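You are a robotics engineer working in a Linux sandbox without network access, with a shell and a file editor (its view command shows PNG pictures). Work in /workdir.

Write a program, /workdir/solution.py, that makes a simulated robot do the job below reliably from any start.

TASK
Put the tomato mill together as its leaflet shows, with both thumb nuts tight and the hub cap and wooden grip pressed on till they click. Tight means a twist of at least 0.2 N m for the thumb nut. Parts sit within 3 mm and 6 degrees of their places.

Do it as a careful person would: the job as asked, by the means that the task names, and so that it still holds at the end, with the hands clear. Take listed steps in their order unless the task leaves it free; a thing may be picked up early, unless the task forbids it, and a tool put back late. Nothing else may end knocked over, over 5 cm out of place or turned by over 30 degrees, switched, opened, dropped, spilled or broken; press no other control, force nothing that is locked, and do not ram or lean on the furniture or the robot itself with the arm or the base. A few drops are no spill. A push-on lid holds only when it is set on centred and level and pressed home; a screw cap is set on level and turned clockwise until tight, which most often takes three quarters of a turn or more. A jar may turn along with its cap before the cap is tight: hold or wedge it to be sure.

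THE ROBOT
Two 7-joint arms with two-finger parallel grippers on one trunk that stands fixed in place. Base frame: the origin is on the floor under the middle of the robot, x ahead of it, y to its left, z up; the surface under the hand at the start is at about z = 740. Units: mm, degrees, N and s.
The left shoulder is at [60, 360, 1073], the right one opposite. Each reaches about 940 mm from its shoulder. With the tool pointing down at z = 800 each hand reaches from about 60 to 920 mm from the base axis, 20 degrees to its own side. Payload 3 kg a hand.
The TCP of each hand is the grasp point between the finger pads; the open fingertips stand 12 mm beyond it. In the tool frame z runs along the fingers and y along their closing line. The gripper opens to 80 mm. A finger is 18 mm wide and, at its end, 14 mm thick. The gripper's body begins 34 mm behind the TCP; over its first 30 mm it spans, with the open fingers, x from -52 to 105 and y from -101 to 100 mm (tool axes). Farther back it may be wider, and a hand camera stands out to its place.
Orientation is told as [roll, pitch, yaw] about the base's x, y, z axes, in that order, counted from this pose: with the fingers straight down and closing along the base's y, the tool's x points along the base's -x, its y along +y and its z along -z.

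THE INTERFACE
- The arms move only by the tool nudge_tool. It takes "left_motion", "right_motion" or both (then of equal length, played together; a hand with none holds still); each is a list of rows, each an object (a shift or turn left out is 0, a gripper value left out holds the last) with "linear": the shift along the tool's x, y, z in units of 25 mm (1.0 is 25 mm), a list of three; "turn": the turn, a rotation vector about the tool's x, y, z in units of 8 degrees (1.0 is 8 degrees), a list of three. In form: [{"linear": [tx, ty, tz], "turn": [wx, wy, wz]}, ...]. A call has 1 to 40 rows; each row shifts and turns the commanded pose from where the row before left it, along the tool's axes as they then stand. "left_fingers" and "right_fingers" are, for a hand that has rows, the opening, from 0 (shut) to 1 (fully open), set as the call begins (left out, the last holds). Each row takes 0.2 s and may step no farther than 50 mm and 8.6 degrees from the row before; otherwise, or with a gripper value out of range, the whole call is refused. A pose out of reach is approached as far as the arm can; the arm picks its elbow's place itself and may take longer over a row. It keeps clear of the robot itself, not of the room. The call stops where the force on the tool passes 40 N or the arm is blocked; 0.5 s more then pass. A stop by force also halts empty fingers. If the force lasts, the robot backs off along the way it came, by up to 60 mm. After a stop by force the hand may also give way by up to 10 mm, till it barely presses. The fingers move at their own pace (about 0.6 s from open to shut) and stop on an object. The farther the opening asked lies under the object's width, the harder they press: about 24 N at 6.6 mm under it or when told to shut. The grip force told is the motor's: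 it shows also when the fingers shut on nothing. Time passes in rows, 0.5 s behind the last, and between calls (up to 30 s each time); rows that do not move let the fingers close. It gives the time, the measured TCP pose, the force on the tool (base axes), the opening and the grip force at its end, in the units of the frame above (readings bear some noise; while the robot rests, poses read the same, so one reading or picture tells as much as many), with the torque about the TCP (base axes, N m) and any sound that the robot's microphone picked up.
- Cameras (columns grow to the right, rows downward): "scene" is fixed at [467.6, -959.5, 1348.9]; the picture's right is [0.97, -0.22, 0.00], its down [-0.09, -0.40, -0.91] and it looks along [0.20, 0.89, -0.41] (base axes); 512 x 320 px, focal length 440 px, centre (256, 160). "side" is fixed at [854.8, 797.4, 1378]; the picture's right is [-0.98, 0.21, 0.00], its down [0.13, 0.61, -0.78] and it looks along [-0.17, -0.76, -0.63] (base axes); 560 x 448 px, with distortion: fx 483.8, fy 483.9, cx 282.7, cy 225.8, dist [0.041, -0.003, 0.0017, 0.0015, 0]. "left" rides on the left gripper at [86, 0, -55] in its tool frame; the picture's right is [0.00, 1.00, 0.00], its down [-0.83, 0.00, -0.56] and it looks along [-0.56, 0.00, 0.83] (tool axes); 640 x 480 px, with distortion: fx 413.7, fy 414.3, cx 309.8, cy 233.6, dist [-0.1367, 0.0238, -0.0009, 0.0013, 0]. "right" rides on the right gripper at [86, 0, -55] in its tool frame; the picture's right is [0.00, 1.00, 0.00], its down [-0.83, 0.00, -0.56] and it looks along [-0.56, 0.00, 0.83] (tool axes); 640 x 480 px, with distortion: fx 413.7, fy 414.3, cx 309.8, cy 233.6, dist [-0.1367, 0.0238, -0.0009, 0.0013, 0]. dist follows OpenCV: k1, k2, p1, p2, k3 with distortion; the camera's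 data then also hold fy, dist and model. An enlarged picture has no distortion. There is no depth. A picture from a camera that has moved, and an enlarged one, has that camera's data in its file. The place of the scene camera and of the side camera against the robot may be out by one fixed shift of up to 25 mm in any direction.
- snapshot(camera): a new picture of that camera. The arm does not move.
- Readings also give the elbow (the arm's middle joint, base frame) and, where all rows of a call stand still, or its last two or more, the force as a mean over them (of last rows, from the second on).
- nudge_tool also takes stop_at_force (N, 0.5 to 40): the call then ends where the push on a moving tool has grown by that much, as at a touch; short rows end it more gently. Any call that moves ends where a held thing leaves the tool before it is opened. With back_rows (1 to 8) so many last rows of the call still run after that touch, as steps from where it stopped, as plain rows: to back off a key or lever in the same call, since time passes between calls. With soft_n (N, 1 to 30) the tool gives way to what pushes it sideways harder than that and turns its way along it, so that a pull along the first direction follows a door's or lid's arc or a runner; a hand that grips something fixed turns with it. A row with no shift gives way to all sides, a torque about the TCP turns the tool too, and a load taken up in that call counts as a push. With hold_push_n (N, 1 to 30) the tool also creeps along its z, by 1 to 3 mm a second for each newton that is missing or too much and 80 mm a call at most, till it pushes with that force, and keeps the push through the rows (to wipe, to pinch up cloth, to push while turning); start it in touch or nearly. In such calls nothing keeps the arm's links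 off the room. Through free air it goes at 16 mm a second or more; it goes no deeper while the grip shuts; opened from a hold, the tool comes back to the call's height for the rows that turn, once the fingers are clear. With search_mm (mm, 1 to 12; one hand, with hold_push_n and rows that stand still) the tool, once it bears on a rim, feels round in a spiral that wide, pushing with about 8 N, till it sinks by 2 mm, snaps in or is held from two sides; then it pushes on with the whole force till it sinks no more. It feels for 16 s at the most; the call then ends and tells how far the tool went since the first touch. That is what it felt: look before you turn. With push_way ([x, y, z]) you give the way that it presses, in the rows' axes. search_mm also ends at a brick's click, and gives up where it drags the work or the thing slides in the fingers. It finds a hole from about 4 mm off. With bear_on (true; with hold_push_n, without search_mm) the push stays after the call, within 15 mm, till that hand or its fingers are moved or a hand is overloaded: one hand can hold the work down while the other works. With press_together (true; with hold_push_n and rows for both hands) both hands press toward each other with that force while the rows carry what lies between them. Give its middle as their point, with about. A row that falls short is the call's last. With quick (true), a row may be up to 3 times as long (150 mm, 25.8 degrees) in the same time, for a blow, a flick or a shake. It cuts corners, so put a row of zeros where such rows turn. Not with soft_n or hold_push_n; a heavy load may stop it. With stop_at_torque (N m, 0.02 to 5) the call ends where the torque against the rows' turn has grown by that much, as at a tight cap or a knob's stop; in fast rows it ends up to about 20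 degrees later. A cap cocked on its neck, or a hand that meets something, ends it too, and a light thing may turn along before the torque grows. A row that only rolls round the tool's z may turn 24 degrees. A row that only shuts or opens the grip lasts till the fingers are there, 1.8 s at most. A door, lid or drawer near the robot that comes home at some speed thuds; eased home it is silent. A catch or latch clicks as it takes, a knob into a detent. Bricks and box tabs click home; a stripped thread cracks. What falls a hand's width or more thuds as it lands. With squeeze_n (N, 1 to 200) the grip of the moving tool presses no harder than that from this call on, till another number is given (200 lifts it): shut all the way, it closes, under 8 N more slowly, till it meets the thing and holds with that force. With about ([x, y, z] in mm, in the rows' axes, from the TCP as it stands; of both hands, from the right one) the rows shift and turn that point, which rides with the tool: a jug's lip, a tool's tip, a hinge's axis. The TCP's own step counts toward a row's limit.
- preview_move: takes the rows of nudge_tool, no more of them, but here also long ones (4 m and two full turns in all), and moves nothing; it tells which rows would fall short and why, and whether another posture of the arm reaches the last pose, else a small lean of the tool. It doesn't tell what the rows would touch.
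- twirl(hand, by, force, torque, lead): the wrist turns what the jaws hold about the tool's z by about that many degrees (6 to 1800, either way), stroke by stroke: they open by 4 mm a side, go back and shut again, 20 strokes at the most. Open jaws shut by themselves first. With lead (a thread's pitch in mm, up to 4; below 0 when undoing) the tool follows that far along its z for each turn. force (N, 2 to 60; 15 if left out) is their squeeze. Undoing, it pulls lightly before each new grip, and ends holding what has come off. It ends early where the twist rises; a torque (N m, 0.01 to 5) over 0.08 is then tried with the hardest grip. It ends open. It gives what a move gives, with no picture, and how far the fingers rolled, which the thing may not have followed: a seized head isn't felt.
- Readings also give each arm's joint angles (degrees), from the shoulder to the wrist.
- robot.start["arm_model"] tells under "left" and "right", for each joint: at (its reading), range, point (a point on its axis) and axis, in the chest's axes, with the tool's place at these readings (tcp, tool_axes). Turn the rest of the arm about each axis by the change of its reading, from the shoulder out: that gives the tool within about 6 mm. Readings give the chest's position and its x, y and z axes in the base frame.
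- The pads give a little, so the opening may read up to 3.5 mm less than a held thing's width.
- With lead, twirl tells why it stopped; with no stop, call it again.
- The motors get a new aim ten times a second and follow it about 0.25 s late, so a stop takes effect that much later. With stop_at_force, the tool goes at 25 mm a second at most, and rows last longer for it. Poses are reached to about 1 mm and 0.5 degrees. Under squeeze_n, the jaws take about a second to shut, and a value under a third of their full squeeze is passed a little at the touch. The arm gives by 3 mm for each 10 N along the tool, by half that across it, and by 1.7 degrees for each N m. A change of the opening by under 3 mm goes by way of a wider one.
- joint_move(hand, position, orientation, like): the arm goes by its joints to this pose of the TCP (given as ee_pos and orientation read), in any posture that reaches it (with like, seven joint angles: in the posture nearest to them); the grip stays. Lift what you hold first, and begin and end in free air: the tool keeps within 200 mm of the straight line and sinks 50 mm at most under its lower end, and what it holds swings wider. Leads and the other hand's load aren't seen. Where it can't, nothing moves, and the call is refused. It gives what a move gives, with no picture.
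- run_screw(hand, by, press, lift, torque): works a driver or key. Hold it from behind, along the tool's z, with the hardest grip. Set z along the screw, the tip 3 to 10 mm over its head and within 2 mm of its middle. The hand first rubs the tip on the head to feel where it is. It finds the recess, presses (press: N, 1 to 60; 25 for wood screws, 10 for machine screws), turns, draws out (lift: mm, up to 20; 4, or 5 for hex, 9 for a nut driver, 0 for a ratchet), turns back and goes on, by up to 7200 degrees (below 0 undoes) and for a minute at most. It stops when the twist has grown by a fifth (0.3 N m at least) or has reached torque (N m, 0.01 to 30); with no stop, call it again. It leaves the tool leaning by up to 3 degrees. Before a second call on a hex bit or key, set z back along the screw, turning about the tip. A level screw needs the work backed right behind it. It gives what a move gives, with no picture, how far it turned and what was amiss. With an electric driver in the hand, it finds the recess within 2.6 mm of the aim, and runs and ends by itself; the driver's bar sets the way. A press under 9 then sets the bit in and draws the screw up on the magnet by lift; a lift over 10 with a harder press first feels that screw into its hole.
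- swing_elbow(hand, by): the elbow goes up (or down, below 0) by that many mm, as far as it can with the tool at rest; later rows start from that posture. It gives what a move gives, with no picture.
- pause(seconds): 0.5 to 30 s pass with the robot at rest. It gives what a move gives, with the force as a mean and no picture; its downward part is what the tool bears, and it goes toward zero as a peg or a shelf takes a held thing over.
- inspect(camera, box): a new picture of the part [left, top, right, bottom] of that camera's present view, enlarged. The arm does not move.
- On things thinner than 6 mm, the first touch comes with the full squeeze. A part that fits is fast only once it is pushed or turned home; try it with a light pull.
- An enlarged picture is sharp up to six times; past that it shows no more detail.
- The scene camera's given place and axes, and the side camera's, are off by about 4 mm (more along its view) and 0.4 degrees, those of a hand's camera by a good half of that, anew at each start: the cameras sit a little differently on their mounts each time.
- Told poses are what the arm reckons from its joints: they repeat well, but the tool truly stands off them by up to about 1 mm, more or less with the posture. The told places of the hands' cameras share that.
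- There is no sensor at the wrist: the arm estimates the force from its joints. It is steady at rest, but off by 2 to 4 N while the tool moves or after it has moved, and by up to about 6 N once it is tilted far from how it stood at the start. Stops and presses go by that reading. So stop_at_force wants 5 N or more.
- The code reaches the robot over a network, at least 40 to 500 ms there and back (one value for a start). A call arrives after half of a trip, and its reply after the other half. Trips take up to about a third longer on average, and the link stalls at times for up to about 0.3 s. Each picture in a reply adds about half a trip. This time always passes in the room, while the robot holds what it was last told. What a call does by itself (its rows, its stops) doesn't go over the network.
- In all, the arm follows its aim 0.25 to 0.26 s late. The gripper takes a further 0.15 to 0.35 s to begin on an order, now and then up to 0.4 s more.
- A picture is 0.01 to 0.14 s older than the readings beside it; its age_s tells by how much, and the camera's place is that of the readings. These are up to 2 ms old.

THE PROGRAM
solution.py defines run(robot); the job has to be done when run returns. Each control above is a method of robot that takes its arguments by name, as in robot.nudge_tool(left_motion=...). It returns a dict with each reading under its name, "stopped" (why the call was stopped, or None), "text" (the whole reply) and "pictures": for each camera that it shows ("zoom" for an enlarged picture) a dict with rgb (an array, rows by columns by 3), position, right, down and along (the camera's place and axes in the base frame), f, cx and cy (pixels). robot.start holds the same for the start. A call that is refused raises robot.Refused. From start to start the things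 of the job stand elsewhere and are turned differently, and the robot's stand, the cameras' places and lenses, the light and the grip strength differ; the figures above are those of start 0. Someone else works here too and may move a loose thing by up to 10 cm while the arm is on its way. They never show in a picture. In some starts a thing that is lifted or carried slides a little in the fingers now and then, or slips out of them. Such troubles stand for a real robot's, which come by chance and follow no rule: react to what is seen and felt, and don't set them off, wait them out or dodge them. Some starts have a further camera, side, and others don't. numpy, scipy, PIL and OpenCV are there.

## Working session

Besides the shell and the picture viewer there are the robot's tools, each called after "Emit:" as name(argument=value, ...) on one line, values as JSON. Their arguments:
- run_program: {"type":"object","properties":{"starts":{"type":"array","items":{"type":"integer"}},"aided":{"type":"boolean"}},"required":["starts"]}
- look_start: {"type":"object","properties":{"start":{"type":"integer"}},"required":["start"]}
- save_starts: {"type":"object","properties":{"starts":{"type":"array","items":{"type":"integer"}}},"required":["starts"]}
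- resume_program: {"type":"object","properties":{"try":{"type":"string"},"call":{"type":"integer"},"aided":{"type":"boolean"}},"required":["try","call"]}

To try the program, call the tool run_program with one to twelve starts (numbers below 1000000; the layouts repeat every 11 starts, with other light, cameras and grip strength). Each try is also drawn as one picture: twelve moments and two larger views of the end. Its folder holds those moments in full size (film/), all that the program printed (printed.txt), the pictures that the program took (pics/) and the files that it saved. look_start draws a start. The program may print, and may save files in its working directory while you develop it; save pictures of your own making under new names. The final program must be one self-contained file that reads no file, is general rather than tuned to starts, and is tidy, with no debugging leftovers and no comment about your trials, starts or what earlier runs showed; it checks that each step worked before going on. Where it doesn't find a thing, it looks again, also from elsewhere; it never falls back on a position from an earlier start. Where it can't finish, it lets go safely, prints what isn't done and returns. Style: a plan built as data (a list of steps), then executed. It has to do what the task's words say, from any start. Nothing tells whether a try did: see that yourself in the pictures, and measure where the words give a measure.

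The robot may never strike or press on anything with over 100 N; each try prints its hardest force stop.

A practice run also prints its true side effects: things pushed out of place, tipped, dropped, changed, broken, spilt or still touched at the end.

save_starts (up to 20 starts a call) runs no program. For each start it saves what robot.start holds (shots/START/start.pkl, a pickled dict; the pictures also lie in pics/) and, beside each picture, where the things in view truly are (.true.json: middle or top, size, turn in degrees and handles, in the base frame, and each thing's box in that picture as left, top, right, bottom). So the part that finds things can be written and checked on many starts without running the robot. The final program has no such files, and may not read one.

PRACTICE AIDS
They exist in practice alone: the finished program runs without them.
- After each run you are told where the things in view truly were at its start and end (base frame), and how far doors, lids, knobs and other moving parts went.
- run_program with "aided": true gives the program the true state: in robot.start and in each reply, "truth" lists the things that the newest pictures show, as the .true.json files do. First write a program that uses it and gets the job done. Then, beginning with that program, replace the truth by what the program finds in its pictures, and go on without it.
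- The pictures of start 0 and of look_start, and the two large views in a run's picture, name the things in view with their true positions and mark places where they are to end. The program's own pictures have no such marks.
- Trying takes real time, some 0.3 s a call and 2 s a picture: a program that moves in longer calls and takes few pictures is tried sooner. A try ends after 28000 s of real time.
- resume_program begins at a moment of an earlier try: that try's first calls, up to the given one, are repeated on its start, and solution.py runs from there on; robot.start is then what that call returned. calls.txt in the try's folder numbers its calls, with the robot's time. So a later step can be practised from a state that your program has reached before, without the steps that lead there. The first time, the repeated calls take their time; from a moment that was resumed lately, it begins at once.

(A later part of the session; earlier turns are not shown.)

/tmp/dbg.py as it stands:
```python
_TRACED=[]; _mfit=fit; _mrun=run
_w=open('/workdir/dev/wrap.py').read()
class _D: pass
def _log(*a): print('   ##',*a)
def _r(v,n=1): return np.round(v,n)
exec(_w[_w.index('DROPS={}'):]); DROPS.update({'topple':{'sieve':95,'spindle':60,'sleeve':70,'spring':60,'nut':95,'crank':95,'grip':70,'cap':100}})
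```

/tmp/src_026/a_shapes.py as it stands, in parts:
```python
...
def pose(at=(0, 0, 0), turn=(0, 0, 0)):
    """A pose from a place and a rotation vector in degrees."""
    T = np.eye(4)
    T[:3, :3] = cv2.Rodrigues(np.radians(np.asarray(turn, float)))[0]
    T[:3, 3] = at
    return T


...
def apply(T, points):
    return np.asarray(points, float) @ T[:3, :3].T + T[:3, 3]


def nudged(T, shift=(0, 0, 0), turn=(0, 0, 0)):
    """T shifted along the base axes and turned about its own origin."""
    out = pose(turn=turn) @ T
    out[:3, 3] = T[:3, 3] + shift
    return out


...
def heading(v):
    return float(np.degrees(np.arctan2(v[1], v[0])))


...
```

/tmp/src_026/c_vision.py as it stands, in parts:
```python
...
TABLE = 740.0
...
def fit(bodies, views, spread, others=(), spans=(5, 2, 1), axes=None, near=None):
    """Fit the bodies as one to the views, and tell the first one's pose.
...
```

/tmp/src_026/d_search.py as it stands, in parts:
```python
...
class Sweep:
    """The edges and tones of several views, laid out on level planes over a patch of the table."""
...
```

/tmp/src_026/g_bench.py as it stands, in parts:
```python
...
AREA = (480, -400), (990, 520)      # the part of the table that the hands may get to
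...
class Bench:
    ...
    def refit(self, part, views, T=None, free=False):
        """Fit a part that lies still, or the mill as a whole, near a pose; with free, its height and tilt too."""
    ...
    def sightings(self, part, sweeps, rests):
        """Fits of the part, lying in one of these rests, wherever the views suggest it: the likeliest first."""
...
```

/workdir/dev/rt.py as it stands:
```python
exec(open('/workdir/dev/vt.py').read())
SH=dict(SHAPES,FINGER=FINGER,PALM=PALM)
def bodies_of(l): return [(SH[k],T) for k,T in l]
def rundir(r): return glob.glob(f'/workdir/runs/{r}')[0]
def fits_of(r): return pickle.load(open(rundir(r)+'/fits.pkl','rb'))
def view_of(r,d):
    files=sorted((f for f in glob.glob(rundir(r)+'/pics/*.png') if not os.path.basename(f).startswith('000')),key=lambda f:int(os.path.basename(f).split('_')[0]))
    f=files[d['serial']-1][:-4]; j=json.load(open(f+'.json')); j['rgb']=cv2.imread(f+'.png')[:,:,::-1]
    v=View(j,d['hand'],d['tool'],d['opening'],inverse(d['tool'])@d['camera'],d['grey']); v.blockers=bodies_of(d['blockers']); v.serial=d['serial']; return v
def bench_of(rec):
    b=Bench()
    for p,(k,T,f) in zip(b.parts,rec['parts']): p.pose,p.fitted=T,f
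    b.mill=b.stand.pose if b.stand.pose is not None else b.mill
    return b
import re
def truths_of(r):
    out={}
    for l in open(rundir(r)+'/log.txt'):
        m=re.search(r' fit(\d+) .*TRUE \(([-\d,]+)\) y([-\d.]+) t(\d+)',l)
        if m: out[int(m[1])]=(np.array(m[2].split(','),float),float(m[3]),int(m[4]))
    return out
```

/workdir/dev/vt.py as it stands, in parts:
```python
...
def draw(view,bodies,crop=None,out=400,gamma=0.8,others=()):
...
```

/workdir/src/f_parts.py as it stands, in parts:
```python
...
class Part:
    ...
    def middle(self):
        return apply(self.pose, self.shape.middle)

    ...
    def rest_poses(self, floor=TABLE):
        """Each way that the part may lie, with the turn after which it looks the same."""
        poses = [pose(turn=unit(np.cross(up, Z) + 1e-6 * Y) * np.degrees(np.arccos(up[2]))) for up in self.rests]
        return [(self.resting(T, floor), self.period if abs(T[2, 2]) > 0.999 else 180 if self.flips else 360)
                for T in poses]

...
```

```bash
cd /workdir; grep -n -B3 -A14 "slip bridge" mk/4.txt | cut -c1-170; sed -n 60,204p dev/mock.py | cut -c1-250
```

```text
37-   417 bring_on   ['spring', 'left']  66s cpu 2.0  tool [782. 128. 897.] yaw -9 lean 0
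38-   417 carry_out  ['spring', 'left']  69s cpu 2.1  tool [782. 128. 942.] yaw -9 lean 0
39-   486 pick       ['bridge', 'left']  15s cpu 0.1  tool [ 601. -139.  768.] yaw -94 lean 0
40:   ** slip bridge [ 683. -124.  754.] 0.0
41-   486 bring_on   ['bridge', 'left']  17s cpu 0.2  tool [650. -67. 814.] yaw -95 lean 0
42-bridge: the bridge slipped out of the fingers
43-   503 survey     ['bridge', 'left']  23s cpu 0.2  tool [ 460.  340. 1103.] yaw 0 lean 0
44-   526 pick       ['bridge', 'right']  14s cpu 0.1  tool [ 704. -128.  779.] yaw 5 lean 0
45-   !! dropped bridge 8.5
46-   !! hand right hits bridge 2.7 [ 608. -119.  772.]
47-   !! hand right hits bridge 2.7 [ 608. -119.  772.]
48-   540 set_down   ['right', 'right']  10s cpu 0.2  tool [ 598. -119.  814.] yaw 85 lean 34
49-   550 pick       ['bridge', 'left']  21s cpu 0.2  tool [ 601. -139.  768.] yaw -95 lean 0
50-   526 bring_on   ['bridge', 'left']  72s cpu 2.6  tool [782. 128. 904.] yaw -99 lean 0
51-   486 carry_out  ['bridge', 'left']  117s cpu 3.1  tool [782. 128. 949.] yaw -99 lean 0
52-   603 pick       ['nut', 'left']  17s cpu 0.2  tool [632. -13. 769.] yaw -36 lean 0
53-   603 bring_on   ['nut', 'left']  28s cpu 0.6  tool [769.  51. 924.] yaw -39 lean 0
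54-   603 carry_out  ['nut', 'left']  123s cpu 0.8  tool [769.  52. 962.] yaw -44 lean 0
    def preview_move(s,**k):
        h=[x for x in k if x.endswith('_motion')][0][:-7]; H=Hand(s,h,start)
        return s.reply(text='would fall short' if any(np.isinf(H.strain(T)) for T in s.walk(h,k[h+'_motion'])) else 'ok')
    def nudge_tool(s,**k):
        stopped=None; extra={}; n=0
        for h in ('left','right'):
            rows=k.get(h+'_motion')
            if rows is None: continue
            assert 1<=len(rows)<=40
            for r in rows:
                if np.linalg.norm(r['linear'])*25>50 or np.linalg.norm(r['turn'])*8>8.6: raise Refused('row too long %s'%r)
            if h+'_fingers' in k:
                want=80*k[h+'_fingers']; assert 0<=want<=80
                if s.held[h] and want>s.w[h]:
                    w=s.held[h][0]; s.held[h]=None; z,seat=s.support(w); P=Part(w[0])
                    if not seat:
                        w[1]=topple(P,w[1])
                    drop=P.shape.bottom(w[1])-z
                    if drop>2 and w[0]!='spring': print('   !! dropped',w[0],round(drop,1))
                    w[1]=P.resting(w[1],z); w[2]=seat
                    if seat and w[0]=='crank': w[1]=w[1]@pose((0,0,.6),(0,3,0))
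                if want==0 and s.w[h]>0 and not s.held[h] and s.T[h][2,3]<TABLE+208:
                    best=min(WORLD,key=lambda w:np.linalg.norm(apply(w[1],SHAPES[w[0]].cloud)-s.T[h][:3,3],axis=1).min()+(8 if w[0]=='stand' else 0)-(4 if SHAPES[w[0]].radius<30 else 0))
                    s.held[h]=(best,inverse(s.T[h])@best[1]); s.w[h]=min({g.width for g in Part(best[0]).grasps}|{4.3},key=lambda x:abs(min(x+SPARE,80)-s.w[h])+.01*(x==4.3)) if best[0]!='stand' else 4.3
                elif not s.held[h]: s.w[h]=want
            H=Hand(s,h,start); prev=s.T[h]; m=0
            for i,T in enumerate(s.walk(h,rows)):
                m+=max(0.2,np.linalg.norm((T-prev)[:3,3])/25 if 'stop_at_force' in k else 0); prev=T
                if s.held[h]:
                    w,g=s.held[h]; z,seat=s.support([w[0],T@g,0]); low=SHAPES[w[0]].bottom(T@g)
                    if low<z-(1.0 if 'stop_at_force' in k else 0.8) and w[0]!='stand':
                        if 'stop_at_force' in k:
                            T=raised(T,z-low); stopped='touch'
                            if w[0] in('cap','grip') and seat: extra['heard']='snap'
                        else: print('   !! rams',w[0],round(z-low,1))
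                    w[1]=T@g
                    if 'slip' in OPT and w[0]!='stand' and not seat and 'stop_at_force' not in k and len(rows)>4 and rng.random()<0.008:
                        P=Part(w[0]); R,_=P.rest_poses()[rng.integers(len(P.rests))]
                        for tr in range(200):
                            U=pose((*(w[1][:2,3]+rng.normal(0,20+tr/3,2)),0),(0,0,rng.uniform(0,360)))@R
                            if Relief(np.vstack([apply(x[1],SHAPES[x[0]].cloud) for x in WORLD if x is not w])).gap(P.points(U)*(1,1,0)+TABLE*Z,4)>-1: break
                        w[1]=U; s.held[h]=None; s.w[h]=0; stopped='the held thing left the tool'; print('   ** slip',w[0],U[:3,3].round(),U[2,2].round())
                elif 'stop_at_force' in k and T[2,3]<770.2 and flat((T-next(x for x in WORLD if x[0]=='stand')[1])[:3,3])<50:
                    T=raised(T,770.2-T[2,3]); stopped='touch'
                if s.w[h]==0 and not s.held[h]:
                    for w in WORLD:
                        while not w[2] and w[0]!='stand' and abs((T-s.T[h])[2,3])<.5 and SHAPES[w[0]].depth(apply(inverse(w[1])@T,finger_points(0))).max()>0: w[1]=nudged(w[1],.5*unit((T-s.T[h])[:3,3]*(1,1,0)))
                s.T[h]=T
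                if np.isinf(H.strain(T)): print('   !! strain',h,T[:3,3].round(),round(yaw_of(T)),round(180-tilt_of(T)))
                s.collide(h)
                if stopped: break
            n=max(n,m)
        s.t+=n
        if 'stop_at_torque' in k: stopped='the torque grew'
        return s.reply(stopped=stopped,**extra)
    def collide(s,h):
        pts=apply(s.T[h],hand_points(s.w[h])); held=s.held[h][0] if s.held[h] else None
        o='left' if h=='right' else 'right'
        if np.linalg.norm((s.T[h]-s.T[o])[:3,3])<500 and cKDTree(apply(s.T[o],hand_points(s.w[o]))).query(pts[::3],distance_upper_bound=30)[0].min()<25: print('   !! hands close',h)
        if pts[:,2].min()<TABLE: print('   !! hand in table',h)
        pts=pts[pts[:,2]<TABLE+200]
        for w in WORLD:
            if w is held or not len(pts): continue
            d=SHAPES[w[0]].depth(apply(inverse(w[1]),pts)).max()
            if d>0.7: print('   !! hand',h,'hits',w[0],round(d,1),s.T[h][:3,3].round())
            if held and flat((w[1]-held[1])[:3,3])<200:
                d=SHAPES[w[0]].depth(apply(inverse(w[1])@held[1],SHAPES[held[0]].cloud)).max()
                if d>(3.5 if w[2] or w[0]=='stand' else 1) and not w[2]&(held[0]=='stand'): print('   !! held',held[0],'hits',w[0],round(d,1),s.T[h][:3,3].round())
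    def pic(s,name,camera):
        s.pics+=1; return s.reply(pictures={name:dict(start['pictures'][camera])})
    def snapshot(s,camera): return s.pic(camera,camera)
    def inspect(s,camera,box):
        assert 0<=box[0]<box[2]<=640 and 0<=box[1]<box[3]<=480,box
        return s.pic('zoom',camera)
    def pause(s,seconds): s.t+=seconds; return s.reply()
    def twirl(s,hand,by,force,torque,lead=0):
        w=min([x for x in WORLD if x[0]=='nut'],key=lambda x:flat((x[1]-s.T[hand])[:3,3])); d=min(by/360*1.25,w[1][2,3]-902); w[1]=raised(w[1],-d); s.T[hand]=raised(s.T[hand],-d); s.t+=60*d/6; s.w[hand]=41
        return s.reply(stopped='tight: the twist reached' if d<by/360*1.25-.01 else None,**{'fingers rolled':d/1.25*360,'strokes':3})
def fit(bodies,views,spread,others=(),spans=(5,2,1),axes=None,near=None):
    shape,T=bodies[0]; k=next(k for k in SHAPES if SHAPES[k] is shape); P=Part(k); best=(1e9,None)
    for w in WORLD:
        if w[0]==k:
            for U in [w[1]]+[P.turned_over(w[1])]*P.flips:
                if P.period: U=min([U@pose(turn=(0,0,a)) for a in range(0,360,P.period)],key=lambda V:np.linalg.norm((V-T)[:3,:3]))
                else: U=nudged(T,(U-T)[:3,3],turn_of(tipped(T[:3,2],U[:3,2],180)))
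                e=np.abs(P.points(U)-P.points(T)).max()
                if e<best[0]: best=e,U
    if best[0]>3+spans[0]*1.5: return Fit(T,0.1,0.1,0.8)
    return Fit(nudged(best[1],rng.normal(0,.1,3)),0.8-0.01*best[0],0.8,0.8)
def search(b,views):
    for part in b.missing():
        for w in WORLD:
            if w[0]==part.kind and not any(q.kind==w[0] and flat(q.middle()-apply(w[1],q.shape.middle))<8 for q in b.known()):
                if w[1][2,2]<-.99 and part.flips: w[1]=part.turned_over(w[1])
                b.put(part,w[1].copy()); break
Bench.search=search
def read_table(b,views): b.inland,b.clutter,b.table,b.mapped=INLAND,CLUTTER,TBL,True
def sightings(b,part,sweeps,rests):
    out=[]
    for w in WORLD:
        if w[0]==part.kind and not w[2] and not any(q.kind==w[0] and flat(q.middle()-apply(w[1],q.shape.middle))<8 for q in b.known()):
            if w[1][2,2]<-.99 and part.flips: w[1]=part.turned_over(w[1])
            out.append(Sighting(.9,.9,Fit(w[1].copy(),.8,.8,.8)))
    return out
Bench.sightings=sightings
Bench.search_about=lambda b,part,views,T: best_fit([b.refit(part,views,T)]+[s.fit for s in sightings(b,part,None,None) if flat(apply(s.fit.pose,part.shape.middle)-apply(T,part.shape.middle))<35])
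Bench.read_table=read_table
def find_mount(views): return CAMERA,1
robot=Robot()
def trace(name):
    f=getattr(Job,name)
    def g(self,*a,**k):
        t,c=robot.t,time.process_time()
        try: return f(self,*a,**k)
        finally:
            d=[x.kind if hasattr(x,'kind') else x.name for x in a if hasattr(x,'kind') or hasattr(x,'name')]
            hand=a[0] if a and isinstance(a[0],Hand) else a[1].hand if name=='pick' else self.left; d+=[hand.name]
            print('%6.0f %-10s %s  %.0fs cpu %.1f  tool %s yaw %.0f lean %.0f'%(t,name,d,robot.t-t,time.process_time()-c,hand.aim[:3,3].round(),hand.yaw(hand.aim),180-tilt_of(hand.aim)))
    setattr(Job,name,g)
for n in (['pick','set_down','shove','drag','bring_on','carry_out','survey'] if 'v' in OPT else []): trace(n)
if 'move' in OPT:
    _pick=Job.pick; COUNT=[0]; WHEN=set(rng.choice(16,3,replace=False))
    def pick(self,part,hold):
        if COUNT[0] in WHEN:
            w=min([w for w in WORLD if w[0]==part.kind],key=lambda w:flat((w[1]-part.pose)[:3,3]))
            rel=Relief(np.vstack([CLUTTER]+[apply(x[1],SHAPES[x[0]].cloud) for x in WORLD if x is not w]))
            for _ in range(300):
                U=nudged(w[1],rng.uniform(25,100)*towards(rng.uniform(0,360))); p=part.points(U)
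                if rel.gap(p*(1,1,0)+TABLE*Z,8)>-1 and p[:,0].min()>550 and p[:,0].max()<940 and p[:,1].max()<440:
                    print('   ** moved',w[0],w[1][:2,3].round(),U[:2,3].round()); w[1]=U; break
        COUNT[0]+=1
        return _pick(self,part,hold)
    Job.pick=pick
_pushes=shoves; NP=[0]; PICS=[]
def shoves(bench,hands,part,*a):
    dumpbench(bench,f'/workdir/mk/{SEED}_{NP[0]}.pkl')
    NP[0]+=1; r=_pushes(bench,hands,part,*a); print('   ** pushes for',part.kind,[(round(p.cost),p.hand.name[0],p.opening,round(180-tilt_of(p.tool)),p.shift[:2].round().tolist(),[o.kind for o in p.others]) for p in r[:2]])
    PICS.append(topview(bench,[(apply(r[0].tool,finger_points(r[0].opening)),(255,0,255)),(part.points()+r[0].shift,(0,255,0))] if r else [],.7))
    cv2.imwrite(f'/workdir/mk/{SEED}.png',np.vstack([np.hstack((PICS+[PICS[0]*0])[i:i+2]) for i in range(0,len(PICS),2)]))
    if NP[0]>7: print('GIVE UP'); sys.exit()
    return r
if "d" in OPT: exec(open("/tmp/dbg.py").read())
if "drill" in OPT: _log=lambda *a: print("   ##",*a); exec(open("/workdir/dev/drill.py").read()); run=_drill
run(robot)
print('START',S,'time %.0f calls %d pics %d cpu %.0f'%(robot.t,robot.calls,robot.pics,time.process_time()),'fitted',sum(w[2] for w in WORLD))
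```

```bash
cd /workdir; export OMP_NUM_THREADS=1 OPENBLAS_NUM_THREADS=1; cat > /tmp/cmp.py <<'E'
import glob,numpy as np
def load(d):
    g={'__name__':'m'}; exec(''.join(open(f).read() for f in sorted(glob.glob(d+'/[a-z]_*.py'))),g); return g
A,B=load('/tmp/src_026'),load('/workdir/src')
for k in A['KINDS']:
    a,b=A['Part'](k),B['Part'](k); bad=n=0
    for ga,gb in list(zip(a.grasps,b.grasps))[::3]:
        for rank in range(len(a.rests)):
            ra,rb=A['release'](a,ga,rank),B['release'](b,gb,rank); n+=1
            if (ra is None)!=(rb is None) or ra and (abs(ra.cost-rb.cost)>.1 or np.abs(ra.tool-rb.tool).max()>.05): bad+=1
    print(k,n,bad)
E
python3 /tmp/cmp.py
```

```text
stand 0 0
bridge 100 0
bowl 4 0
cup 96 0
spindle 928 0
sieve 400 0
crank 488 0
grip 2256 0
nut 1176 0
sleeve 752 0
cap 1176 0
spring 752 0
```

Emit:
run_program(starts=[13,16,19], aided=true)

```text
start 13: the program ran to its end; ended at 300 s after 85 calls; force stops 0; side effects: none; picture: runs/027_start13/film.png
truly, at the start (base frame, mm): mill stand middle [812.0, 108.0, 828.0], turned -92.0 degrees; catch cup middle [707.0, 293.0, 766.0], turned -86.0 degrees; mill bowl middle [848.0, 329.0, 765.0], turned -82.0 degrees; sieve disc middle [890.0, -61.0, 750.0], turned -65.0 degrees; paddle spindle middle [778.0, -58.0, 791.0], turned -77.0 degrees; steel spring middle [813.0, -141.0, 760.0], turned -94.0 degrees; bridge bar middle [684.0, 114.0, 746.0], turned -90.0 degrees; spacer sleeve middle [582.0, 158.0, 751.0], turned -112.0 degrees; spacer sleeve middle [638.0, 131.0, 751.0], turned -107.0 degrees; crank arm middle [695.0, -45.0, 754.0], turned -109.0 degrees; thumb nut middle [627.0, 81.0, 747.0], turned -5.0 degrees; thumb nut middle [599.0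, 16.0, 747.0], turned -23.0 degrees; hub cap middle [686.0, -118.0, 747.0], turned -97.0 degrees; wooden grip middle [872.0, -173.0, 758.0], turned -89.0 degrees; drying rod middle [810.0, -276.0, 758.0], turned -90.0 degrees; drying rod middle [810.0, -303.0, 758.0], turned -90.0 degrees
truly, at the end (base frame, mm): mill stand middle [770.0, 113.0, 828.0], turned -89.0 degrees; catch cup middle [707.0, 293.0, 766.0], turned -86.0 degrees; mill bowl middle [848.0, 329.0, 765.0], turned -82.0 degrees; sieve disc middle [890.0, -61.0, 750.0], turned -65.0 degrees; paddle spindle middle [778.0, -58.0, 791.0], turned -77.0 degrees; steel spring middle [813.0, -141.0, 760.0], turned -94.0 degrees; bridge bar middle [622.0, -129.0, 746.0], turned -90.0 degrees; spacer sleeve middle [582.0, 158.0, 751.0], turned -112.0 degrees; spacer sleeve middle [638.0, 131.0, 751.0], turned -107.0 degrees; crank arm middle [695.0, -45.0, 754.0], turned -109.0 degrees; thumb nut middle [627.0, 81.0, 747.0], turned -5.0 degrees; thumb nut middle [599.0, 16.0, 747.0], turned -23.0 degrees; hub cap middle [686.0, -118.0, 747.0], turned -97.0 degrees; wooden grip middle [872.0, -173.0, 758.0], turned -89.0 degrees; mill leaflet middle [1084.0, -1.0, 873.0], turned -84.0 degrees; drying rod middle [810.0, -222.0, 758.0], turned -90.0 degrees
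Traceback (most recent call last):
  File "solution.py", line 2356, in run
    try: _run(robot)
         ~~~~^^^^^^^
  File "solution.py", line 2255, in run
    undone = list(itertools.dropwhile(job.carry_out, PLAN))
  File "solution.py", line 2453, in _c3
    if not _c2(self,step):
           ~~~^^^^^^^^^^^
  File "solution.py", line 2398, in _hcarry
    r=_carry(self,step)
  File "solution.py", line 2327, in g
    r=f(self,*a,**k)
  File "solution.py", line 2238, in carry_out
    getattr(self, step.action)(step)
    ~~~~~~~~~~~~~~~~~~~~~~~~~~^^^^^^
  File "solution.py", line 2407, in _flip
    seen=_D.__dict__.setdefault('flipped',[]); _D.job=self
         ^^^^^^^^^^^^^^^^^^^^^^
AttributeError: 'mappingproxy' object has no attribute 'setdefault'

sim time 300, calls 85, cpu 161

start 16: the program ran to its end; ended at 79 s after 42 calls; force stops 0; side effects: none; picture: runs/027_start16/film.png
truly, at the start (base frame, mm): mill stand middle [801.0, 99.0, 828.0], turned -93.0 degrees; catch cup middle [693.0, 340.0, 766.0], turned -108.0 degrees; mill bowl middle [877.0, 344.0, 765.0], turned -95.0 degrees; sieve disc middle [893.0, -89.0, 750.0], turned -79.0 degrees; paddle spindle middle [776.0, -67.0, 791.0], turned -90.0 degrees; steel spring middle [689.0, -164.0, 760.0], turned -99.0 degrees; bridge bar middle [698.0, 87.0, 746.0], turned -87.0 degrees; spacer sleeve middle [686.0, 207.0, 751.0], turned -97.0 degrees; spacer sleeve middle [625.0, 214.0, 751.0], turned -114.0 degrees; crank arm middle [597.0, -31.0, 754.0], turned -94.0 degrees; thumb nut middle [628.0, 71.0, 747.0], turned -8.0 degrees; thumb nut middle [593.0, 132.0, 747.0], turned -34.0 degrees; hub cap middle [608.0, -132.0, 747.0], turned -90.0 degrees; wooden grip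 middle [786.0, -136.0, 758.0], turned -117.0 degrees; drying rod middle [810.0, -249.0, 758.0], turned -90.0 degrees; drying rod middle [810.0, -276.0, 758.0], turned -90.0 degrees
truly, at the end (base frame, mm): mill stand middle [767.0, 105.0, 828.0], turned -92.0 degrees; catch cup middle [693.0, 340.0, 766.0], turned -108.0 degrees; mill bowl middle [877.0, 344.0, 765.0], turned -95.0 degrees; sieve disc middle [893.0, -89.0, 750.0], turned -79.0 degrees; paddle spindle middle [776.0, -67.0, 791.0], turned -90.0 degrees; steel spring middle [689.0, -164.0, 760.0], turned -99.0 degrees; bridge bar middle [661.0, -109.0, 746.0], turned -107.0 degrees; spacer sleeve middle [686.0, 207.0, 751.0], turned -97.0 degrees; spacer sleeve middle [625.0, 214.0, 751.0], turned -114.0 degrees; crank arm middle [597.0, -31.0, 754.0], turned -94.0 degrees; thumb nut middle [628.0, 71.0, 747.0], turned -8.0 degrees; thumb nut middle [593.0, 132.0, 747.0], turned -34.0 degrees; hub cap middle [608.0, -132.0, 747.0], turned -90.0 degrees; wooden grip middle [786.0, -136.0, 758.0], turned -117.0 degrees; mill leaflet middle [1083.0, 14.0, 873.0], turned -94.0 degrees; drying rod middle [810.0, -222.0, 758.0], turned -90.0 degrees
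Traceback (most recent call last):
  File "solution.py", line 2356, in run
    try: _run(robot)
         ~~~~^^^^^^^
  File "solution.py", line 2255, in run
    undone = list(itertools.dropwhile(job.carry_out, PLAN))
  File "solution.py", line 2453, in _c3
    if not _c2(self,step):
           ~~~^^^^^^^^^^^
  File "solution.py", line 2398, in _hcarry
    r=_carry(self,step)
  File "solution.py", line 2327, in g
    r=f(self,*a,**k)
  File "solution.py", line 2238, in carry_out
    getattr(self, step.action)(step)
    ~~~~~~~~~~~~~~~~~~~~~~~~~~^^^^^^
  File "solution.py", line 2407, in _flip
    seen=_D.__dict__.setdefault('flipped',[]); _D.job=self
         ^^^^^^^^^^^^^^^^^^^^^^
AttributeError: 'mappingproxy' object has no attribute 'setdefault'

sim time 79, calls 42, cpu 20

start 19: the program ran to its end; ended at 95 s after 42 calls; force stops 0; side effects: none; picture: runs/027_start19/film.png
truly, at the start (base frame, mm): mill stand middle [820.0, 111.0, 828.0], turned -96.0 degrees; catch cup middle [710.0, 285.0, 766.0], turned -96.0 degrees; mill bowl middle [847.0, 330.0, 765.0], turned -97.0 degrees; sieve disc middle [886.0, -63.0, 750.0], turned -89.0 degrees; paddle spindle middle [785.0, -74.0, 791.0], turned -96.0 degrees; steel spring middle [690.0, -152.0, 760.0], turned -124.0 degrees; bridge bar middle [694.0, 130.0, 746.0], turned -93.0 degrees; spacer sleeve middle [627.0, 251.0, 751.0], turned -65.0 degrees; spacer sleeve middle [621.0, 212.0, 751.0], turned -98.0 degrees; crank arm middle [616.0, -50.0, 754.0], turned -106.0 degrees; thumb nut middle [600.0, 77.0, 747.0], turned 14.0 degrees; thumb nut middle [677.0, -33.0, 747.0], turned 29.0 degrees; hub cap middle [753.0, -171.0, 747.0], turned -68.0 degrees; wooden grip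 middle [859.0, -165.0, 758.0], turned -66.0 degrees
truly, at the end (base frame, mm): mill stand middle [781.0, 124.0, 828.0], turned -96.0 degrees; catch cup middle [710.0, 285.0, 766.0], turned -96.0 degrees; mill bowl middle [847.0, 330.0, 765.0], turned -97.0 degrees; sieve disc middle [886.0, -63.0, 750.0], turned -89.0 degrees; paddle spindle middle [785.0, -74.0, 791.0], turned -96.0 degrees; steel spring middle [690.0, -152.0, 760.0], turned -124.0 degrees; bridge bar middle [692.0, -88.0, 746.0], turned -133.0 degrees; spacer sleeve middle [627.0, 251.0, 751.0], turned -65.0 degrees; spacer sleeve middle [621.0, 212.0, 751.0], turned -98.0 degrees; crank arm middle [616.0, -50.0, 754.0], turned -106.0 degrees; thumb nut middle [600.0, 77.0, 747.0], turned 14.0 degrees; thumb nut middle [677.0, -33.0, 747.0], turned 29.0 degrees; hub cap middle [753.0, -171.0, 747.0], turned -68.0 degrees; wooden grip middle [859.0, -165.0, 758.0], turned -66.0 degrees; mill leaflet middle [1075.0, 41.0, 873.0], turned -79.0 degrees; drying rod middle [810.0, -222.0, 758.0], turned -90.0 degrees
Traceback (most recent call last):
  File "solution.py", line 2356, in run
    try: _run(robot)
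         ~~~~^^^^^^^
  File "solution.py", line 2255, in run
    undone = list(itertools.dropwhile(job.carry_out, PLAN))
  File "solution.py", line 2453, in _c3
    if not _c2(self,step):
           ~~~^^^^^^^^^^^
  File "solution.py", line 2398, in _hcarry
    r=_carry(self,step)
  File "solution.py", line 2327, in g
    r=f(self,*a,**k)
  File "solution.py", line 2238, in carry_out
    getattr(self, step.action)(step)
    ~~~~~~~~~~~~~~~~~~~~~~~~~~^^^^^^
  File "solution.py", line 2407, in _flip
    seen=_D.__dict__.setdefault('flipped',[]); _D.job=self
         ^^^^^^^^^^^^^^^^^^^^^^
AttributeError: 'mappingproxy' object has no attribute 'setdefault'

sim time 94, calls 42, cpu 16
```

```bash
cd /workdir; grep -v "^ *[0-9.]* #[0-9]* *\. " runs/027_start13/log.txt | grep -v "refit search_about" | cut -c1-250 | head -70; cat runs/027_start13/printed.txt | head
```

```text
   0.0 #0 > carry_out stand
   1.9 #1  > survey stand
  15.7 #10   search: missing ['crank']
  15.7 #10   sightings1 crank (815,-196,768) t89 m0.67 sc0.76 q0.37 | (746,170,750) t90 m0.66 sc0.82 q0.28 | (679,325,750) t90 m0.66 sc0.80 q0.30 TRUE (695,-45,754) y-109.0 t0 z(740,768)
  15.7 #10   > seek_on_table crank  
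  15.7 #10    > take_lookout right  
  49.5 #13     < take_lookout (1.0)
  49.5 #14    fit2 refit turned_best crank ['r5'] e0.21 c0.81 s0.83 d (-1.0,-2.4,-0.0) (-0.4,-0.1,2.3) mid (813.3,-199.3,767.9) y-170.8 t90.1 TRUE (695,-45,754) y-109.0 t0 z(740,768)
  49.5 #14   > seek_on_table crank  
  67.1 #16    > take_lookout left  
  71.7 #19     < take_lookout (1.0)
  71.7 #20    fit92 refit turned_best crank ['l6'] e0.34 c0.27 s0.82 d (4.3,0.9,0.2) (0.5,1.6,-0.9) mid (750.5,170.6,750.8) y83.3 t88.5 TRUE (695,-45,754) y-109.0 t0 z(740,768)
  71.7 #20   > seek_on_table crank  
  71.7 #20    > take_lookout left  
  91.6 #24     < take_lookout (1.0)
  91.6 #25    fit180 refit turned_best crank ['l7'] e0.25 c0.90 s0.47 d (1.6,-0.2,0.0) (0.1,-0.1,2.1) mid (679.7,325.2,750.2) y56.5 t90.2 TRUE (695,-45,754) y-109.0 t0 z(740,768)
 129.4 #35   sightings283 crank (745,133,750) t89 m0.60 sc0.75 q0.25 | (744,78,750) t89 m0.60 sc0.74 q0.26 | (744,97,750) t89 m0.60 sc0.75 q0.26 TRUE (695,-45,754) y-109.0 t0 z(740,768)
 129.4 #35   > seek_on_table crank  
 162.5 #36    > take_lookout left  
 167.5 #39     < take_lookout (1.0)
 167.5 #40    fit284 refit turned_best crank ['l12'] e0.33 c0.25 s0.79 d (5.4,1.0,0.1) (0.1,0.9,-1.5) mid (750.7,134.4,750.6) y84.4 t88.7 TRUE (695,-45,754) y-109.0 t0 z(740,768)
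 167.5 #40   > seek_on_table crank  
 167.5 #40    > take_lookout left  
 191.7 #44     < take_lookout (1.0)
 191.7 #45    fit374 refit turned_best crank ['l13'] e0.25 c0.53 s0.93 d (-1.7,-1.1,-0.0) (0.3,-0.2,-1.5) mid (742.5,77.3,750.1) y83.7 t89.9 TRUE (695,-45,754) y-109.0 t0 z(740,768)
 191.7 #45   > seek_on_table crank  
 217.6 #47    > take_lookout right  
 222.3 #50     < take_lookout (1.0)
 222.3 #51    fit464 refit turned_best crank ['r14'] e0.32 c0.78 s0.89 d (-1.7,-4.7,-0.1) (0.4,1.1,1.2) mid (825.2,-200.5,767.7) y6.4 t89.6 TRUE (695,-45,754) y-109.0 t0 z(740,768)
 222.3 #52  > pick bridge left
 250.4 #58   fit562 refit look_close bridge ['l16'] e0.86 c0.58 s0.94 d (0.2,-0.3,-0.1) (-0.0,0.0,0.1) mid (684.6,114.0,745.9) y90.3 t0.0 TRUE (684,114,746) y-90.0 t0 z(740,752)
 256.7 #62   > lift left
 258.3 #63    < lift (1.0)
 258.3 #64   fit563 see_held  bridge ['l17'] e0.87 c0.66 s0.89 d (0.0,-0.6,0.0) (-0.3,0.0,0.1) mid (685.1,113.2,760.1) y90.3 t0.2 TRUE (685,113,760) y-90.0 t0 z(754,766)
 258.3 #64   fit565 see_held  bridge ['l17'] e0.87 c0.67 s0.89 d (0.0,-0.7,9.9) (-0.3,0.0,0.1) mid (685.1,113.0,760.0) y90.3 t0.2 TRUE (685,113,760) y-90.0 t0 z(754,766)
 258.3 #64  > set_down left 
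 267.1 #68   > let_go left
 270.4 #70  > drag  
 281.6 #75   fit571 refit look_close stand ['l19'] e0.52 c0.84 s0.77 d (0.8,0.3,-0.2) (-0.0,0.0,0.3) mid (812.7,108.4,827.8) y-91.2 t0.0 TRUE (812,108,828) y-92.0 t0 z(740,916)
 299.6 #85   fit572 refit turned_best stand ['l20'] e0.59 c0.79 s0.92 d (-0.3,-1.0,-0.2) (-0.0,-0.0,2.4) mid (770.6,113.2,827.8) y-88.8 t0.0 TRUE (770,113,828) y-89.0 t0 z(740,916)
 299.6 #85   fit574 refit turned_best stand ['l20'] e0.59 c0.79 s0.92 d (-0.3,-1.0,-0.2) (-0.0,-0.0,-1.6) mid (770.6,113.2,827.8) y-88.8 t0.0 TRUE (770,113,828) y-89.0 t0 z(740,916)
 299.6 #85 > carry_out cap
 299.6 #85 Traceback (most recent call last):
  File "solution.py", line 2356, in run
    try: _run(robot)
         ~~~~^^^^^^^
  File "solution.py", line 2255, in run
    undone = list(itertools.dropwhile(job.carry_out, PLAN))
  File "solution.py", line 2453, in _c3
    if not _c2(self,step):
           ~~~^^^^^^^^^^^
  File "solution.py", line 2398, in _hcarry
    r=_carry(self,step)
  File "solution.py", line 2327, in g
    r=f(self,*a,**k)
  File "solution.py", line 2238, in carry_out
    getattr(self, step.action)(step)
    ~~~~~~~~~~~~~~~~~~~~~~~~~~^^^^^^
  File "solution.py", line 2407, in _flip
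    seen=_D.__dict__.setdefault('flipped',[]); _D.job=self
         ^^^^^^^^^^^^^^^^^^^^^^
AttributeError: 'mappingproxy' object has no attribute 'setdefault'

Traceback (most recent call last):
  File "solution.py", line 2356, in run
    try: _run(robot)
         ~~~~^^^^^^^
  File "solution.py", line 2255, in run
    undone = list(itertools.dropwhile(job.carry_out, PLAN))
  File "solution.py", line 2453, in _c3
    if not _c2(self,step):
           ~~~^^^^^^^^^^^
  File "solution.py", line 2398, in _hcarry
```

```bash
cd /workdir; export OMP_NUM_THREADS=1 OPENBLAS_NUM_THREADS=1; cat > /tmp/c13.py <<'E'
exec(open('/workdir/dev/rt.py').read())
r='027_start13'; F=fits_of(r); rec=F[0]; b=bench_of(rec)
for p in b.parts: print(p.kind,None if p.pose is None else p.middle().round())
views=[view_of(r,d) for d in rec['views']]
cr=next(p for p in b.parts if p.kind=='crank')
T=pose((0,0,TABLE),(0,0,-109)); T=nudged(T,(np.array([695,-45,754])-apply(T,cr.shape.middle))*(1,1,0))
res=b.refit(cr,views,T); print(res[1:],res.quality,apply(res.pose,cr.shape.middle))
for v in views: 
    x=b.refit(cr,[v],T); print(v.hand,x[1:],x.quality)
sweeps=[Sweep(views,*AREA,c) for c in (1.5,3)]
for s in b.sightings(cr,sweeps,cr.rest_poses()[:1]): print(round(s.merit,2),round(s.score,2),s.fit[1:],round(s.fit.quality,2),apply(s.fit.pose,cr.shape.middle).round(),round(heading(s.fit.pose[:3,0])))
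ims=[draw(v,[(cr.shape,T)]) for v in views[2:]]
cv2.imwrite('/workdir/v/c13.png',np.vstack([np.hstack([cv2.resize(v.image.astype(np.uint8)[:,:,::-1],(533,400)),im]) for v,im in zip(views[2:],ims)]))
E
python3 /tmp/c13.py; ls runs/*start13 -d; cat src/c_vision.py
```

```text
stand [812. 108. 828.]
bridge [684. 114. 746.]
bowl [849. 330. 765.]
cup [707. 293. 766.]
spindle [779. -64. 791.]
sieve [890. -61. 751.]
crank None
grip [ 871. -171.  758.]
nut [627.  81. 747.]
nut [600.  15. 747.]
sleeve [638. 131. 751.]
sleeve [582. 158. 751.]
cap [ 686. -117.  747.]
spring [ 814. -141.  760.]
(0.42489335976179377, 0.8815606450078481, np.float64(1.0)) 0.42489335976179377 [694.67587974 -43.52060548 754.        ]
left (0.4286516856409882, 0.9233908747371874, np.float64(0.07265774378585087)) 0.4286516856409882
left (0.5989181991703942, 0.9154070407625229, np.float64(0.9692307692307692)) 0.5989181991703942
right (0.5869411965730578, 0.8717909990730932, np.float64(0.9915966386554622)) 0.5869411965730578
right (0.576900500625149, 0.8542729197886952, np.float64(0.95)) 0.576900500625149
0.8 0.91 (0.4165186054506336, 0.8829343472466324, np.float64(0.9920634920634921)) 0.42 [695. -44. 754.] -110
0.62 0.73 (0.3032275547881731, 0.9109686550104393, np.float64(0.9921875)) 0.3 [791. 491. 754.] 89
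0.59 0.71 (0.27082718065669986, 0.7596704654546952, np.float64(0.9758064516129032)) 0.27 [ 833. -213.  754.] 3
0.57 0.72 (0.2367327203719817, 0.7693772177177233, np.float64(0.9761904761904762)) 0.24 [ 774. -213.  754.] 0
0.56 0.7 (0.23644607635443227, 0.9433729560648809, np.float64(0.991869918699187)) 0.24 [619. 466. 754.] 1
0.52 0.71 (0.15308047532219504, 0.8868444616595904, np.float64(0.9615384615384616)) 0.15 [552. 422. 754.] -90
runs/008_start13
runs/021_start13
runs/027_start13


# ---------------------------------------------------------------- pictures

TABLE = 740.0
CAMERA = pose((86, 0, -55)) @ pose(turn=(0, -34.2, 0)) @ pose(turn=(0, 0, 90))   # in the tool frame
# Colours as log(red / green) and log(blue / green) against the table's grey, and how far they may stray.
TONES = {"red": (1.25, -0.05, 0.55), "brass": (0.25, -1.2, 0.5), "wood": (0.33, -0.5, 0.2),
         "steel": (0, 0, 0.16), "wire": (0, 0, 0.16), "white": (0.03, -0.05, 0.12), "black": (0, 0, 0.35)}


def finger_bodies(tool, opening):
    return [(FINGER, tool @ pose(turn=(0, 0, angle)) @ pose((0, opening / 2, 0))) for angle in (0, 180)]


def in_sight(points, eye, bodies):
    """Which of the points none of the bodies hides from the eye."""
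    seen = np.ones(len(points), bool)
    rays = unit(points - eye)
    for shape, T in bodies:
        arm = apply(T, shape.middle) - eye
        doubtful = seen & (arm @ arm - (rays @ arm) ** 2 < shape.radius ** 2)
        if doubtful.any():
            back = inverse(T)
            seen[doubtful] = ~shape.hides(apply(back, points[doubtful]), apply(back, eye))
    return seen


class View:
    """A picture of a hand's camera, with the hand's pose and opening when it was taken."""

    def __init__(self, picture, hand, tool, opening, mount=CAMERA, grey=None):
        self.image = np.asarray(picture["rgb"], np.float32)
        self.focal = np.array([picture["f"], picture.get("fy") or picture["f"]], float)
        self.centre = np.array([picture["cx"], picture["cy"]], float) - 0.5
        self.lens = np.zeros(5) if picture.get("dist") is None else np.array(picture["dist"], float)
        self.size = np.array(self.image.shape[1::-1])
        self.hand, self.tool, self.opening, self.grey, self.blockers = hand, tool, opening, grey, []
        self.smooth = cv2.GaussianBlur(self.image, (0, 0), max(0.7, self.focal[0] / 1500))
        self.mount_at(mount)

    def mount_at(self, mount):
        self.camera = self.tool @ mount
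        self.shift(np.eye(4))
        self.fingers = finger_bodies(self.tool, self.opening)
        self.free = np.ones(self.image.shape[:2], np.uint8)
        for shape, T in self.fingers:
            for solid in shape.solids:
                spots = self.project(apply(T, solid.edges(4)[:, 0]), keep=True)
                cv2.fillConvexPoly(self.free, cv2.convexHull(np.round(spots).astype(np.int32)), 0)

    def shift(self, move):
        self.camera = move @ self.camera
        self.eye, self.back = self.camera[:3, 3], inverse(self.camera)

    def project(self, points, keep=False):
        """Pixels of points; those behind the camera or far off its view are sent out of the picture."""
        p = apply(self.back, points)
        depth = np.maximum(p[..., 2], 1)
        x, y = p[..., 0] / depth, p[..., 1] / depth
        k1, k2, p1, p2, _ = self.lens
        r2 = np.minimum(x * x + y * y, 1.7)
        gain = 1 + k1 * r2 + k2 * r2 * r2
        spots = np.stack([x * gain + 2 * p1 * x * y + p2 * (r2 + 2 * x * x),
                          y * gain + p1 * (r2 + 2 * y * y) + 2 * p2 * x * y], -1) * self.focal + self.centre
        return spots if keep else np.where((p[..., 2] > 20)[..., None], spots, -1000)

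    def within(self, spots, border=3):
        return ((spots >= border) & (spots < self.size - 1 - border)).all(-1)

    def sample(self, spots, image=None):
        shape = spots.shape[:-1]
        grid = spots.reshape(len(spots), -1, 2).astype(np.float32)
        out = cv2.remap(self.smooth if image is None else image, grid, None, cv2.INTER_LINEAR,
                        borderMode=cv2.BORDER_REPLICATE)
        return out.reshape(shape + out.shape[2:])

    def sees(self, points, bodies):
        """Which of the points lie in the picture and aren't hidden by the fingers or the bodies."""
        seen = self.within(self.project(points))
        seen[seen] = in_sight(points[seen], self.eye, self.fingers + self.blockers + bodies)
        return seen

    def tone(self, colours, tone):
        """How well colours of this picture go with the named tone, from 0 to 1."""
        red, blue, spread = TONES[tone]
        c = np.log((colours + 6) / (self.grey + 6))
        off_red, off_blue = c[..., 0] - c[..., 1] - red, c[..., 2] - c[..., 1] - blue
        match = np.exp(-(off_red ** 2 + off_blue ** 2) / (2 * spread ** 2))
        if tone == "black":
            match = match * np.clip((-0.25 - c[..., 1]) / 0.35, 0, 1)
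        if tone == "white":
            match = match * np.clip((c[..., 1] + 0.35) / 0.35, 0, 1)
        return match


# ---------------------------------------------------------------- fitting a model to pictures

REACH = 14      # samples on either side of an edge


class Fit(namedtuple("Fit", "pose edges colour shown")):
    """A fitted pose, with the shares of its edges that were found, of its colours that match and of it that shows."""

    @property
    def quality(self):
        return self.edges * min(1.0, self.colour / 0.3)

    @property
    def good(self):
        return self.quality > 0.38 and self.shown > 0.04


def profiles(view, points, ways, span):
    """Edge strength across each model edge, within span mm, and how a shift of the point moves across it."""
    spots = view.project(points)
    slopes = np.stack([view.project(points + 0.1 * axis) - spots for axis in (X, Y, Z)], -1) / 0.1
    along = np.einsum("nij,nj->ni", slopes, ways)
    weight = np.linalg.norm(along, axis=1)
    along = unit(along)
    across = along[:, ::-1] * (1, -1)
    gradient = np.einsum("ni,nij->nj", across, slopes)
    scale = np.linalg.norm(gradient, axis=1)
    blur = max(1.0, view.focal[0] / 900)
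    pitch = np.maximum(span * scale / (REACH - 2), 0.6 * blur)
    offsets = np.arange(-REACH - 1, REACH + 2)[None, :, None] * pitch[:, None, None] * across[:, None]
    reach = np.maximum(0.4 * scale, 0.9)[:, None, None] * along[:, None]
    colours = sum(view.sample(spots[:, None] + offsets + k * reach) for k in (-1, 0, 1)) / 3
    level = np.sqrt(colours.mean(-1)[:, 1:-1] + 20)
    change = np.linalg.norm(colours[:, 2:] - colours[:, :-2], axis=-1) / level
    floor = max(0.3, 2.0 * np.percentile(change, 30))
    return change, floor, gradient / scale[:, None], pitch / scale, np.minimum(weight / scale, 1), 1 / scale


def peaks(change, floor, pitch):
    """The four strongest edges of each profile: their offsets in mm and their strengths."""
    before, here, after = change[:, :-2], change[:, 1:-1], change[:, 2:]
    top = np.where((here > before) & (here >= after), here, 0)
    best = np.argsort(-top, 1)[:, :4]
    before, here, after, top = (np.take_along_axis(v, best, 1) for v in (before, here, after, top))
    bend = np.minimum(before - 2 * here + after, -1e-6)
    offset = best + 1 - REACH + np.clip(0.5 * (before - after) / bend, -0.5, 0.5)
    strength = top ** 2 / (top ** 2 + floor ** 2) * (0.35 + 0.65 * top / (top[:, :1] + 1e-6))
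    return offset * pitch[:, None], strength


def fit_edges(edges, T, views, spread, spans, axes=None):
    """Move the pose T till the model's edges lie on the pictures' edges.

    edges(view, T) gives the visible edges in the model's frame. spread is how far T may be out: three
    shifts and three turns along the axes given (the base's, if none). Returns the pose and the share
    of the edges that were found.
    """
    basis = np.kron(np.eye(2), np.eye(3) if axes is None else axes[:3, :3]) * np.maximum(spread, 1e-3)
    start, state, found = T, np.zeros(6), 0.0
    for turn, span in enumerate(spans):
        rows = []
        if turn < 2:
            models = [edges(view, T) for view in views]
        for view, (points, ways) in zip(views, models):
            if len(points) > 5:
                arms, ways = points @ T[:3, :3].T, ways @ T[:3, :3].T
                change, floor, gradient, pitch, weight, pixel = profiles(view, arms + T[:3, 3], ways, span)
                slope = np.hstack([gradient, np.radians(np.cross(arms, gradient))]) @ basis
                rows.append((slope, *peaks(change, floor, pitch), weight, pixel))
        if not rows:
            break
        slope, offset, strength, weight, pixel = (np.concatenate(v) for v in zip(*rows))
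        count, step = len(slope), np.zeros(6)
        grain = np.maximum(0.7 * pixel, 0.15)
        if turn == 0:
            step = best_step(slope, offset, strength * weight[:, None], span)
        for width in np.geomspace(max(span / 5, 0.3), max(span / 12, 0.2), 6):
            width = np.maximum(width, grain)
            miss = offset - (slope @ step)[:, None]
            share = strength * np.exp(-0.5 * (miss / width[:, None]) ** 2)
            total = share.sum(1)
            trust = weight * total / (total + 0.25) / width ** 2 * min(1.0, 16 * len(rows) / count)
            normal = slope.T @ (slope * trust[:, None]) + np.eye(6)
            pull = slope.T @ (trust * (share * miss).sum(1) / (total + 1e-9)) - (state + step)
            step = step + np.linalg.solve(normal, pull)
        miss = (offset - (slope @ step)[:, None]) / np.maximum(grain * 1.3, 0.35)[:, None]
        found = float(np.average((strength * np.exp(-0.5 * miss ** 2)).max(1), weights=weight + 1e-6))
        state = state + step
        move = basis @ state
        T = nudged(start, move[:3], move[3:])
    return T, found


def best_step(slope, offset, strength, span):
    """The step that meets the most edges, out of a grid over the three ways that move them most."""
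    every = max(1, len(slope) // 250)
    slope, offset, strength = slope[::every], offset[::every], strength[::every]
    sizes, ways = np.linalg.eigh(slope.T @ slope / len(slope))
    width = span / 7
    ladders = []
    for size, way in zip(np.sqrt(np.maximum(sizes[-3:], 1e-9)), ways.T[-3:]):
        limit = min(2.5, span / (1.4 * size))
        rungs = int(min(limit * size * 1.4 / width, 7))
        ladders.append(np.outer(np.linspace(-limit, limit, 2 * rungs + 1) * (rungs > 0), way))
    steps = (ladders[0][:, None, None] + ladders[1][None, :, None] + ladders[2][None, None]).reshape(-1, 6)
    grid = np.linspace(-2 * span, 2 * span, 85)
    table = (strength[:, :, None] * np.exp(-0.5 * ((offset[:, :, None] - grid) / width) ** 2)).max(1)
    cells = np.clip(np.round((steps @ slope.T - grid[0]) / (grid[1] - grid[0])), 0, 84).astype(int)
    return steps[np.argmax(table[np.arange(len(slope)), cells].mean(1) - 0.004 * (steps ** 2).sum(1))]


def fit(bodies, views, spread, others=(), spans=(5, 2, 1), axes=None, near=None):
    """Fit the bodies as one to the views, and tell the first one's pose.

    others are bodies that may hide them; near, if given, picks the points of theirs that count.
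    """
    start = bodies[0][1]
    members = [(shape, inverse(start) @ T) for shape, T in bodies]

    def pick(view, T, points, most):
        """Of points in the first body's frame, a fair sample, and which of that sample the view shows."""
        wanted = np.flatnonzero(near(apply(T, points))) if near else np.arange(len(points))
        wanted = wanted[::view.within(view.project(apply(T, points[wanted]))).sum() // most + 1]
        return wanted, view.sees(apply(T, points[wanted]), [(shape, T @ at) for shape, at in members] + others)

    def edges(view, T):
        lines = [(shape.outline(apply(inverse(T @ at), view.eye)), at) for shape, at in members]
        points = np.vstack([apply(at, points) for (points, _), at in lines])
        ways = np.vstack([ways @ at[:3, :3].T for (_, ways), at in lines])
        wanted, seen = pick(view, T, points, 600)
        return points[wanted[seen]], ways[wanted[seen]]

    T, found = fit_edges(edges, start, views, spread, spans, axes)
    shape, matches, shown = bodies[0][0], [np.zeros(0)], 0.0
    for view in views:
        front = np.flatnonzero(dots(unit(apply(inverse(T), view.eye) - shape.skin), shape.normals) > 0.25)
        wanted, seen = pick(view, T, shape.skin[front] + 0.3 * shape.normals[front], 150)
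        shown, seen = max(shown, seen.sum() / max(len(seen), 1)), front[wanted[seen]]
        for tone in set(shape.tones[seen]):
            spots = view.project(apply(T, shape.skin[seen[shape.tones[seen] == tone]]))
            matches.append(view.tone(view.sample(spots), tone))
    matches = np.concatenate(matches)
    return Fit(T, found, float(matches.mean()) if len(matches) else 0.0, shown)


def around(T, inner, outer=np.inf):
    """A test for points that lie between these distances from the vertical through a pose."""
    return lambda points: np.digitize(np.hypot(*(points - T[:3, 3]).T[:2]), (inner, outer)) == 1


def best_fit(results):
    return max(results, key=lambda result: result.quality)


def find_mount(views):
    """Where the camera truly sits on the hand, from the fingers' edges in its pictures."""
    share = np.linspace(0, 1, 14)[:, None, None]
    points = (FINGER_EDGES[:, 0] * (1 - share) + FINGER_EDGES[:, 1] * share).reshape(-1, 3)
    ways = np.tile(unit(FINGER_EDGES[:, 1] - FINGER_EDGES[:, 0]), (len(share), 1))
    back = inverse(CAMERA)

    def edges(view, T):
        near = points + (0, view.opening / 2, 0)
        p, w = np.vstack([near, near * (1, -1, 1)]), np.vstack([ways, ways * (1, -1, 1)])
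        p, w = apply(back, p), w @ back[:3, :3].T
        seen = view.within(view.project(apply(T, p)))
        return p[seen], w[seen]

    for view in views:
        view.eye, view.back = np.zeros(3), np.eye(4)
    tries = [fit_edges(edges, pose((0, 0, depth)), views, (3, 3, 4, 0.05, 0.05, 0.3), (7, 2, 1, 0.7))
             for depth in (-10, -5, 0, 5, 10)]
    T, found = max(tries, key=lambda t: t[1])
    return CAMERA @ inverse(T), found
```

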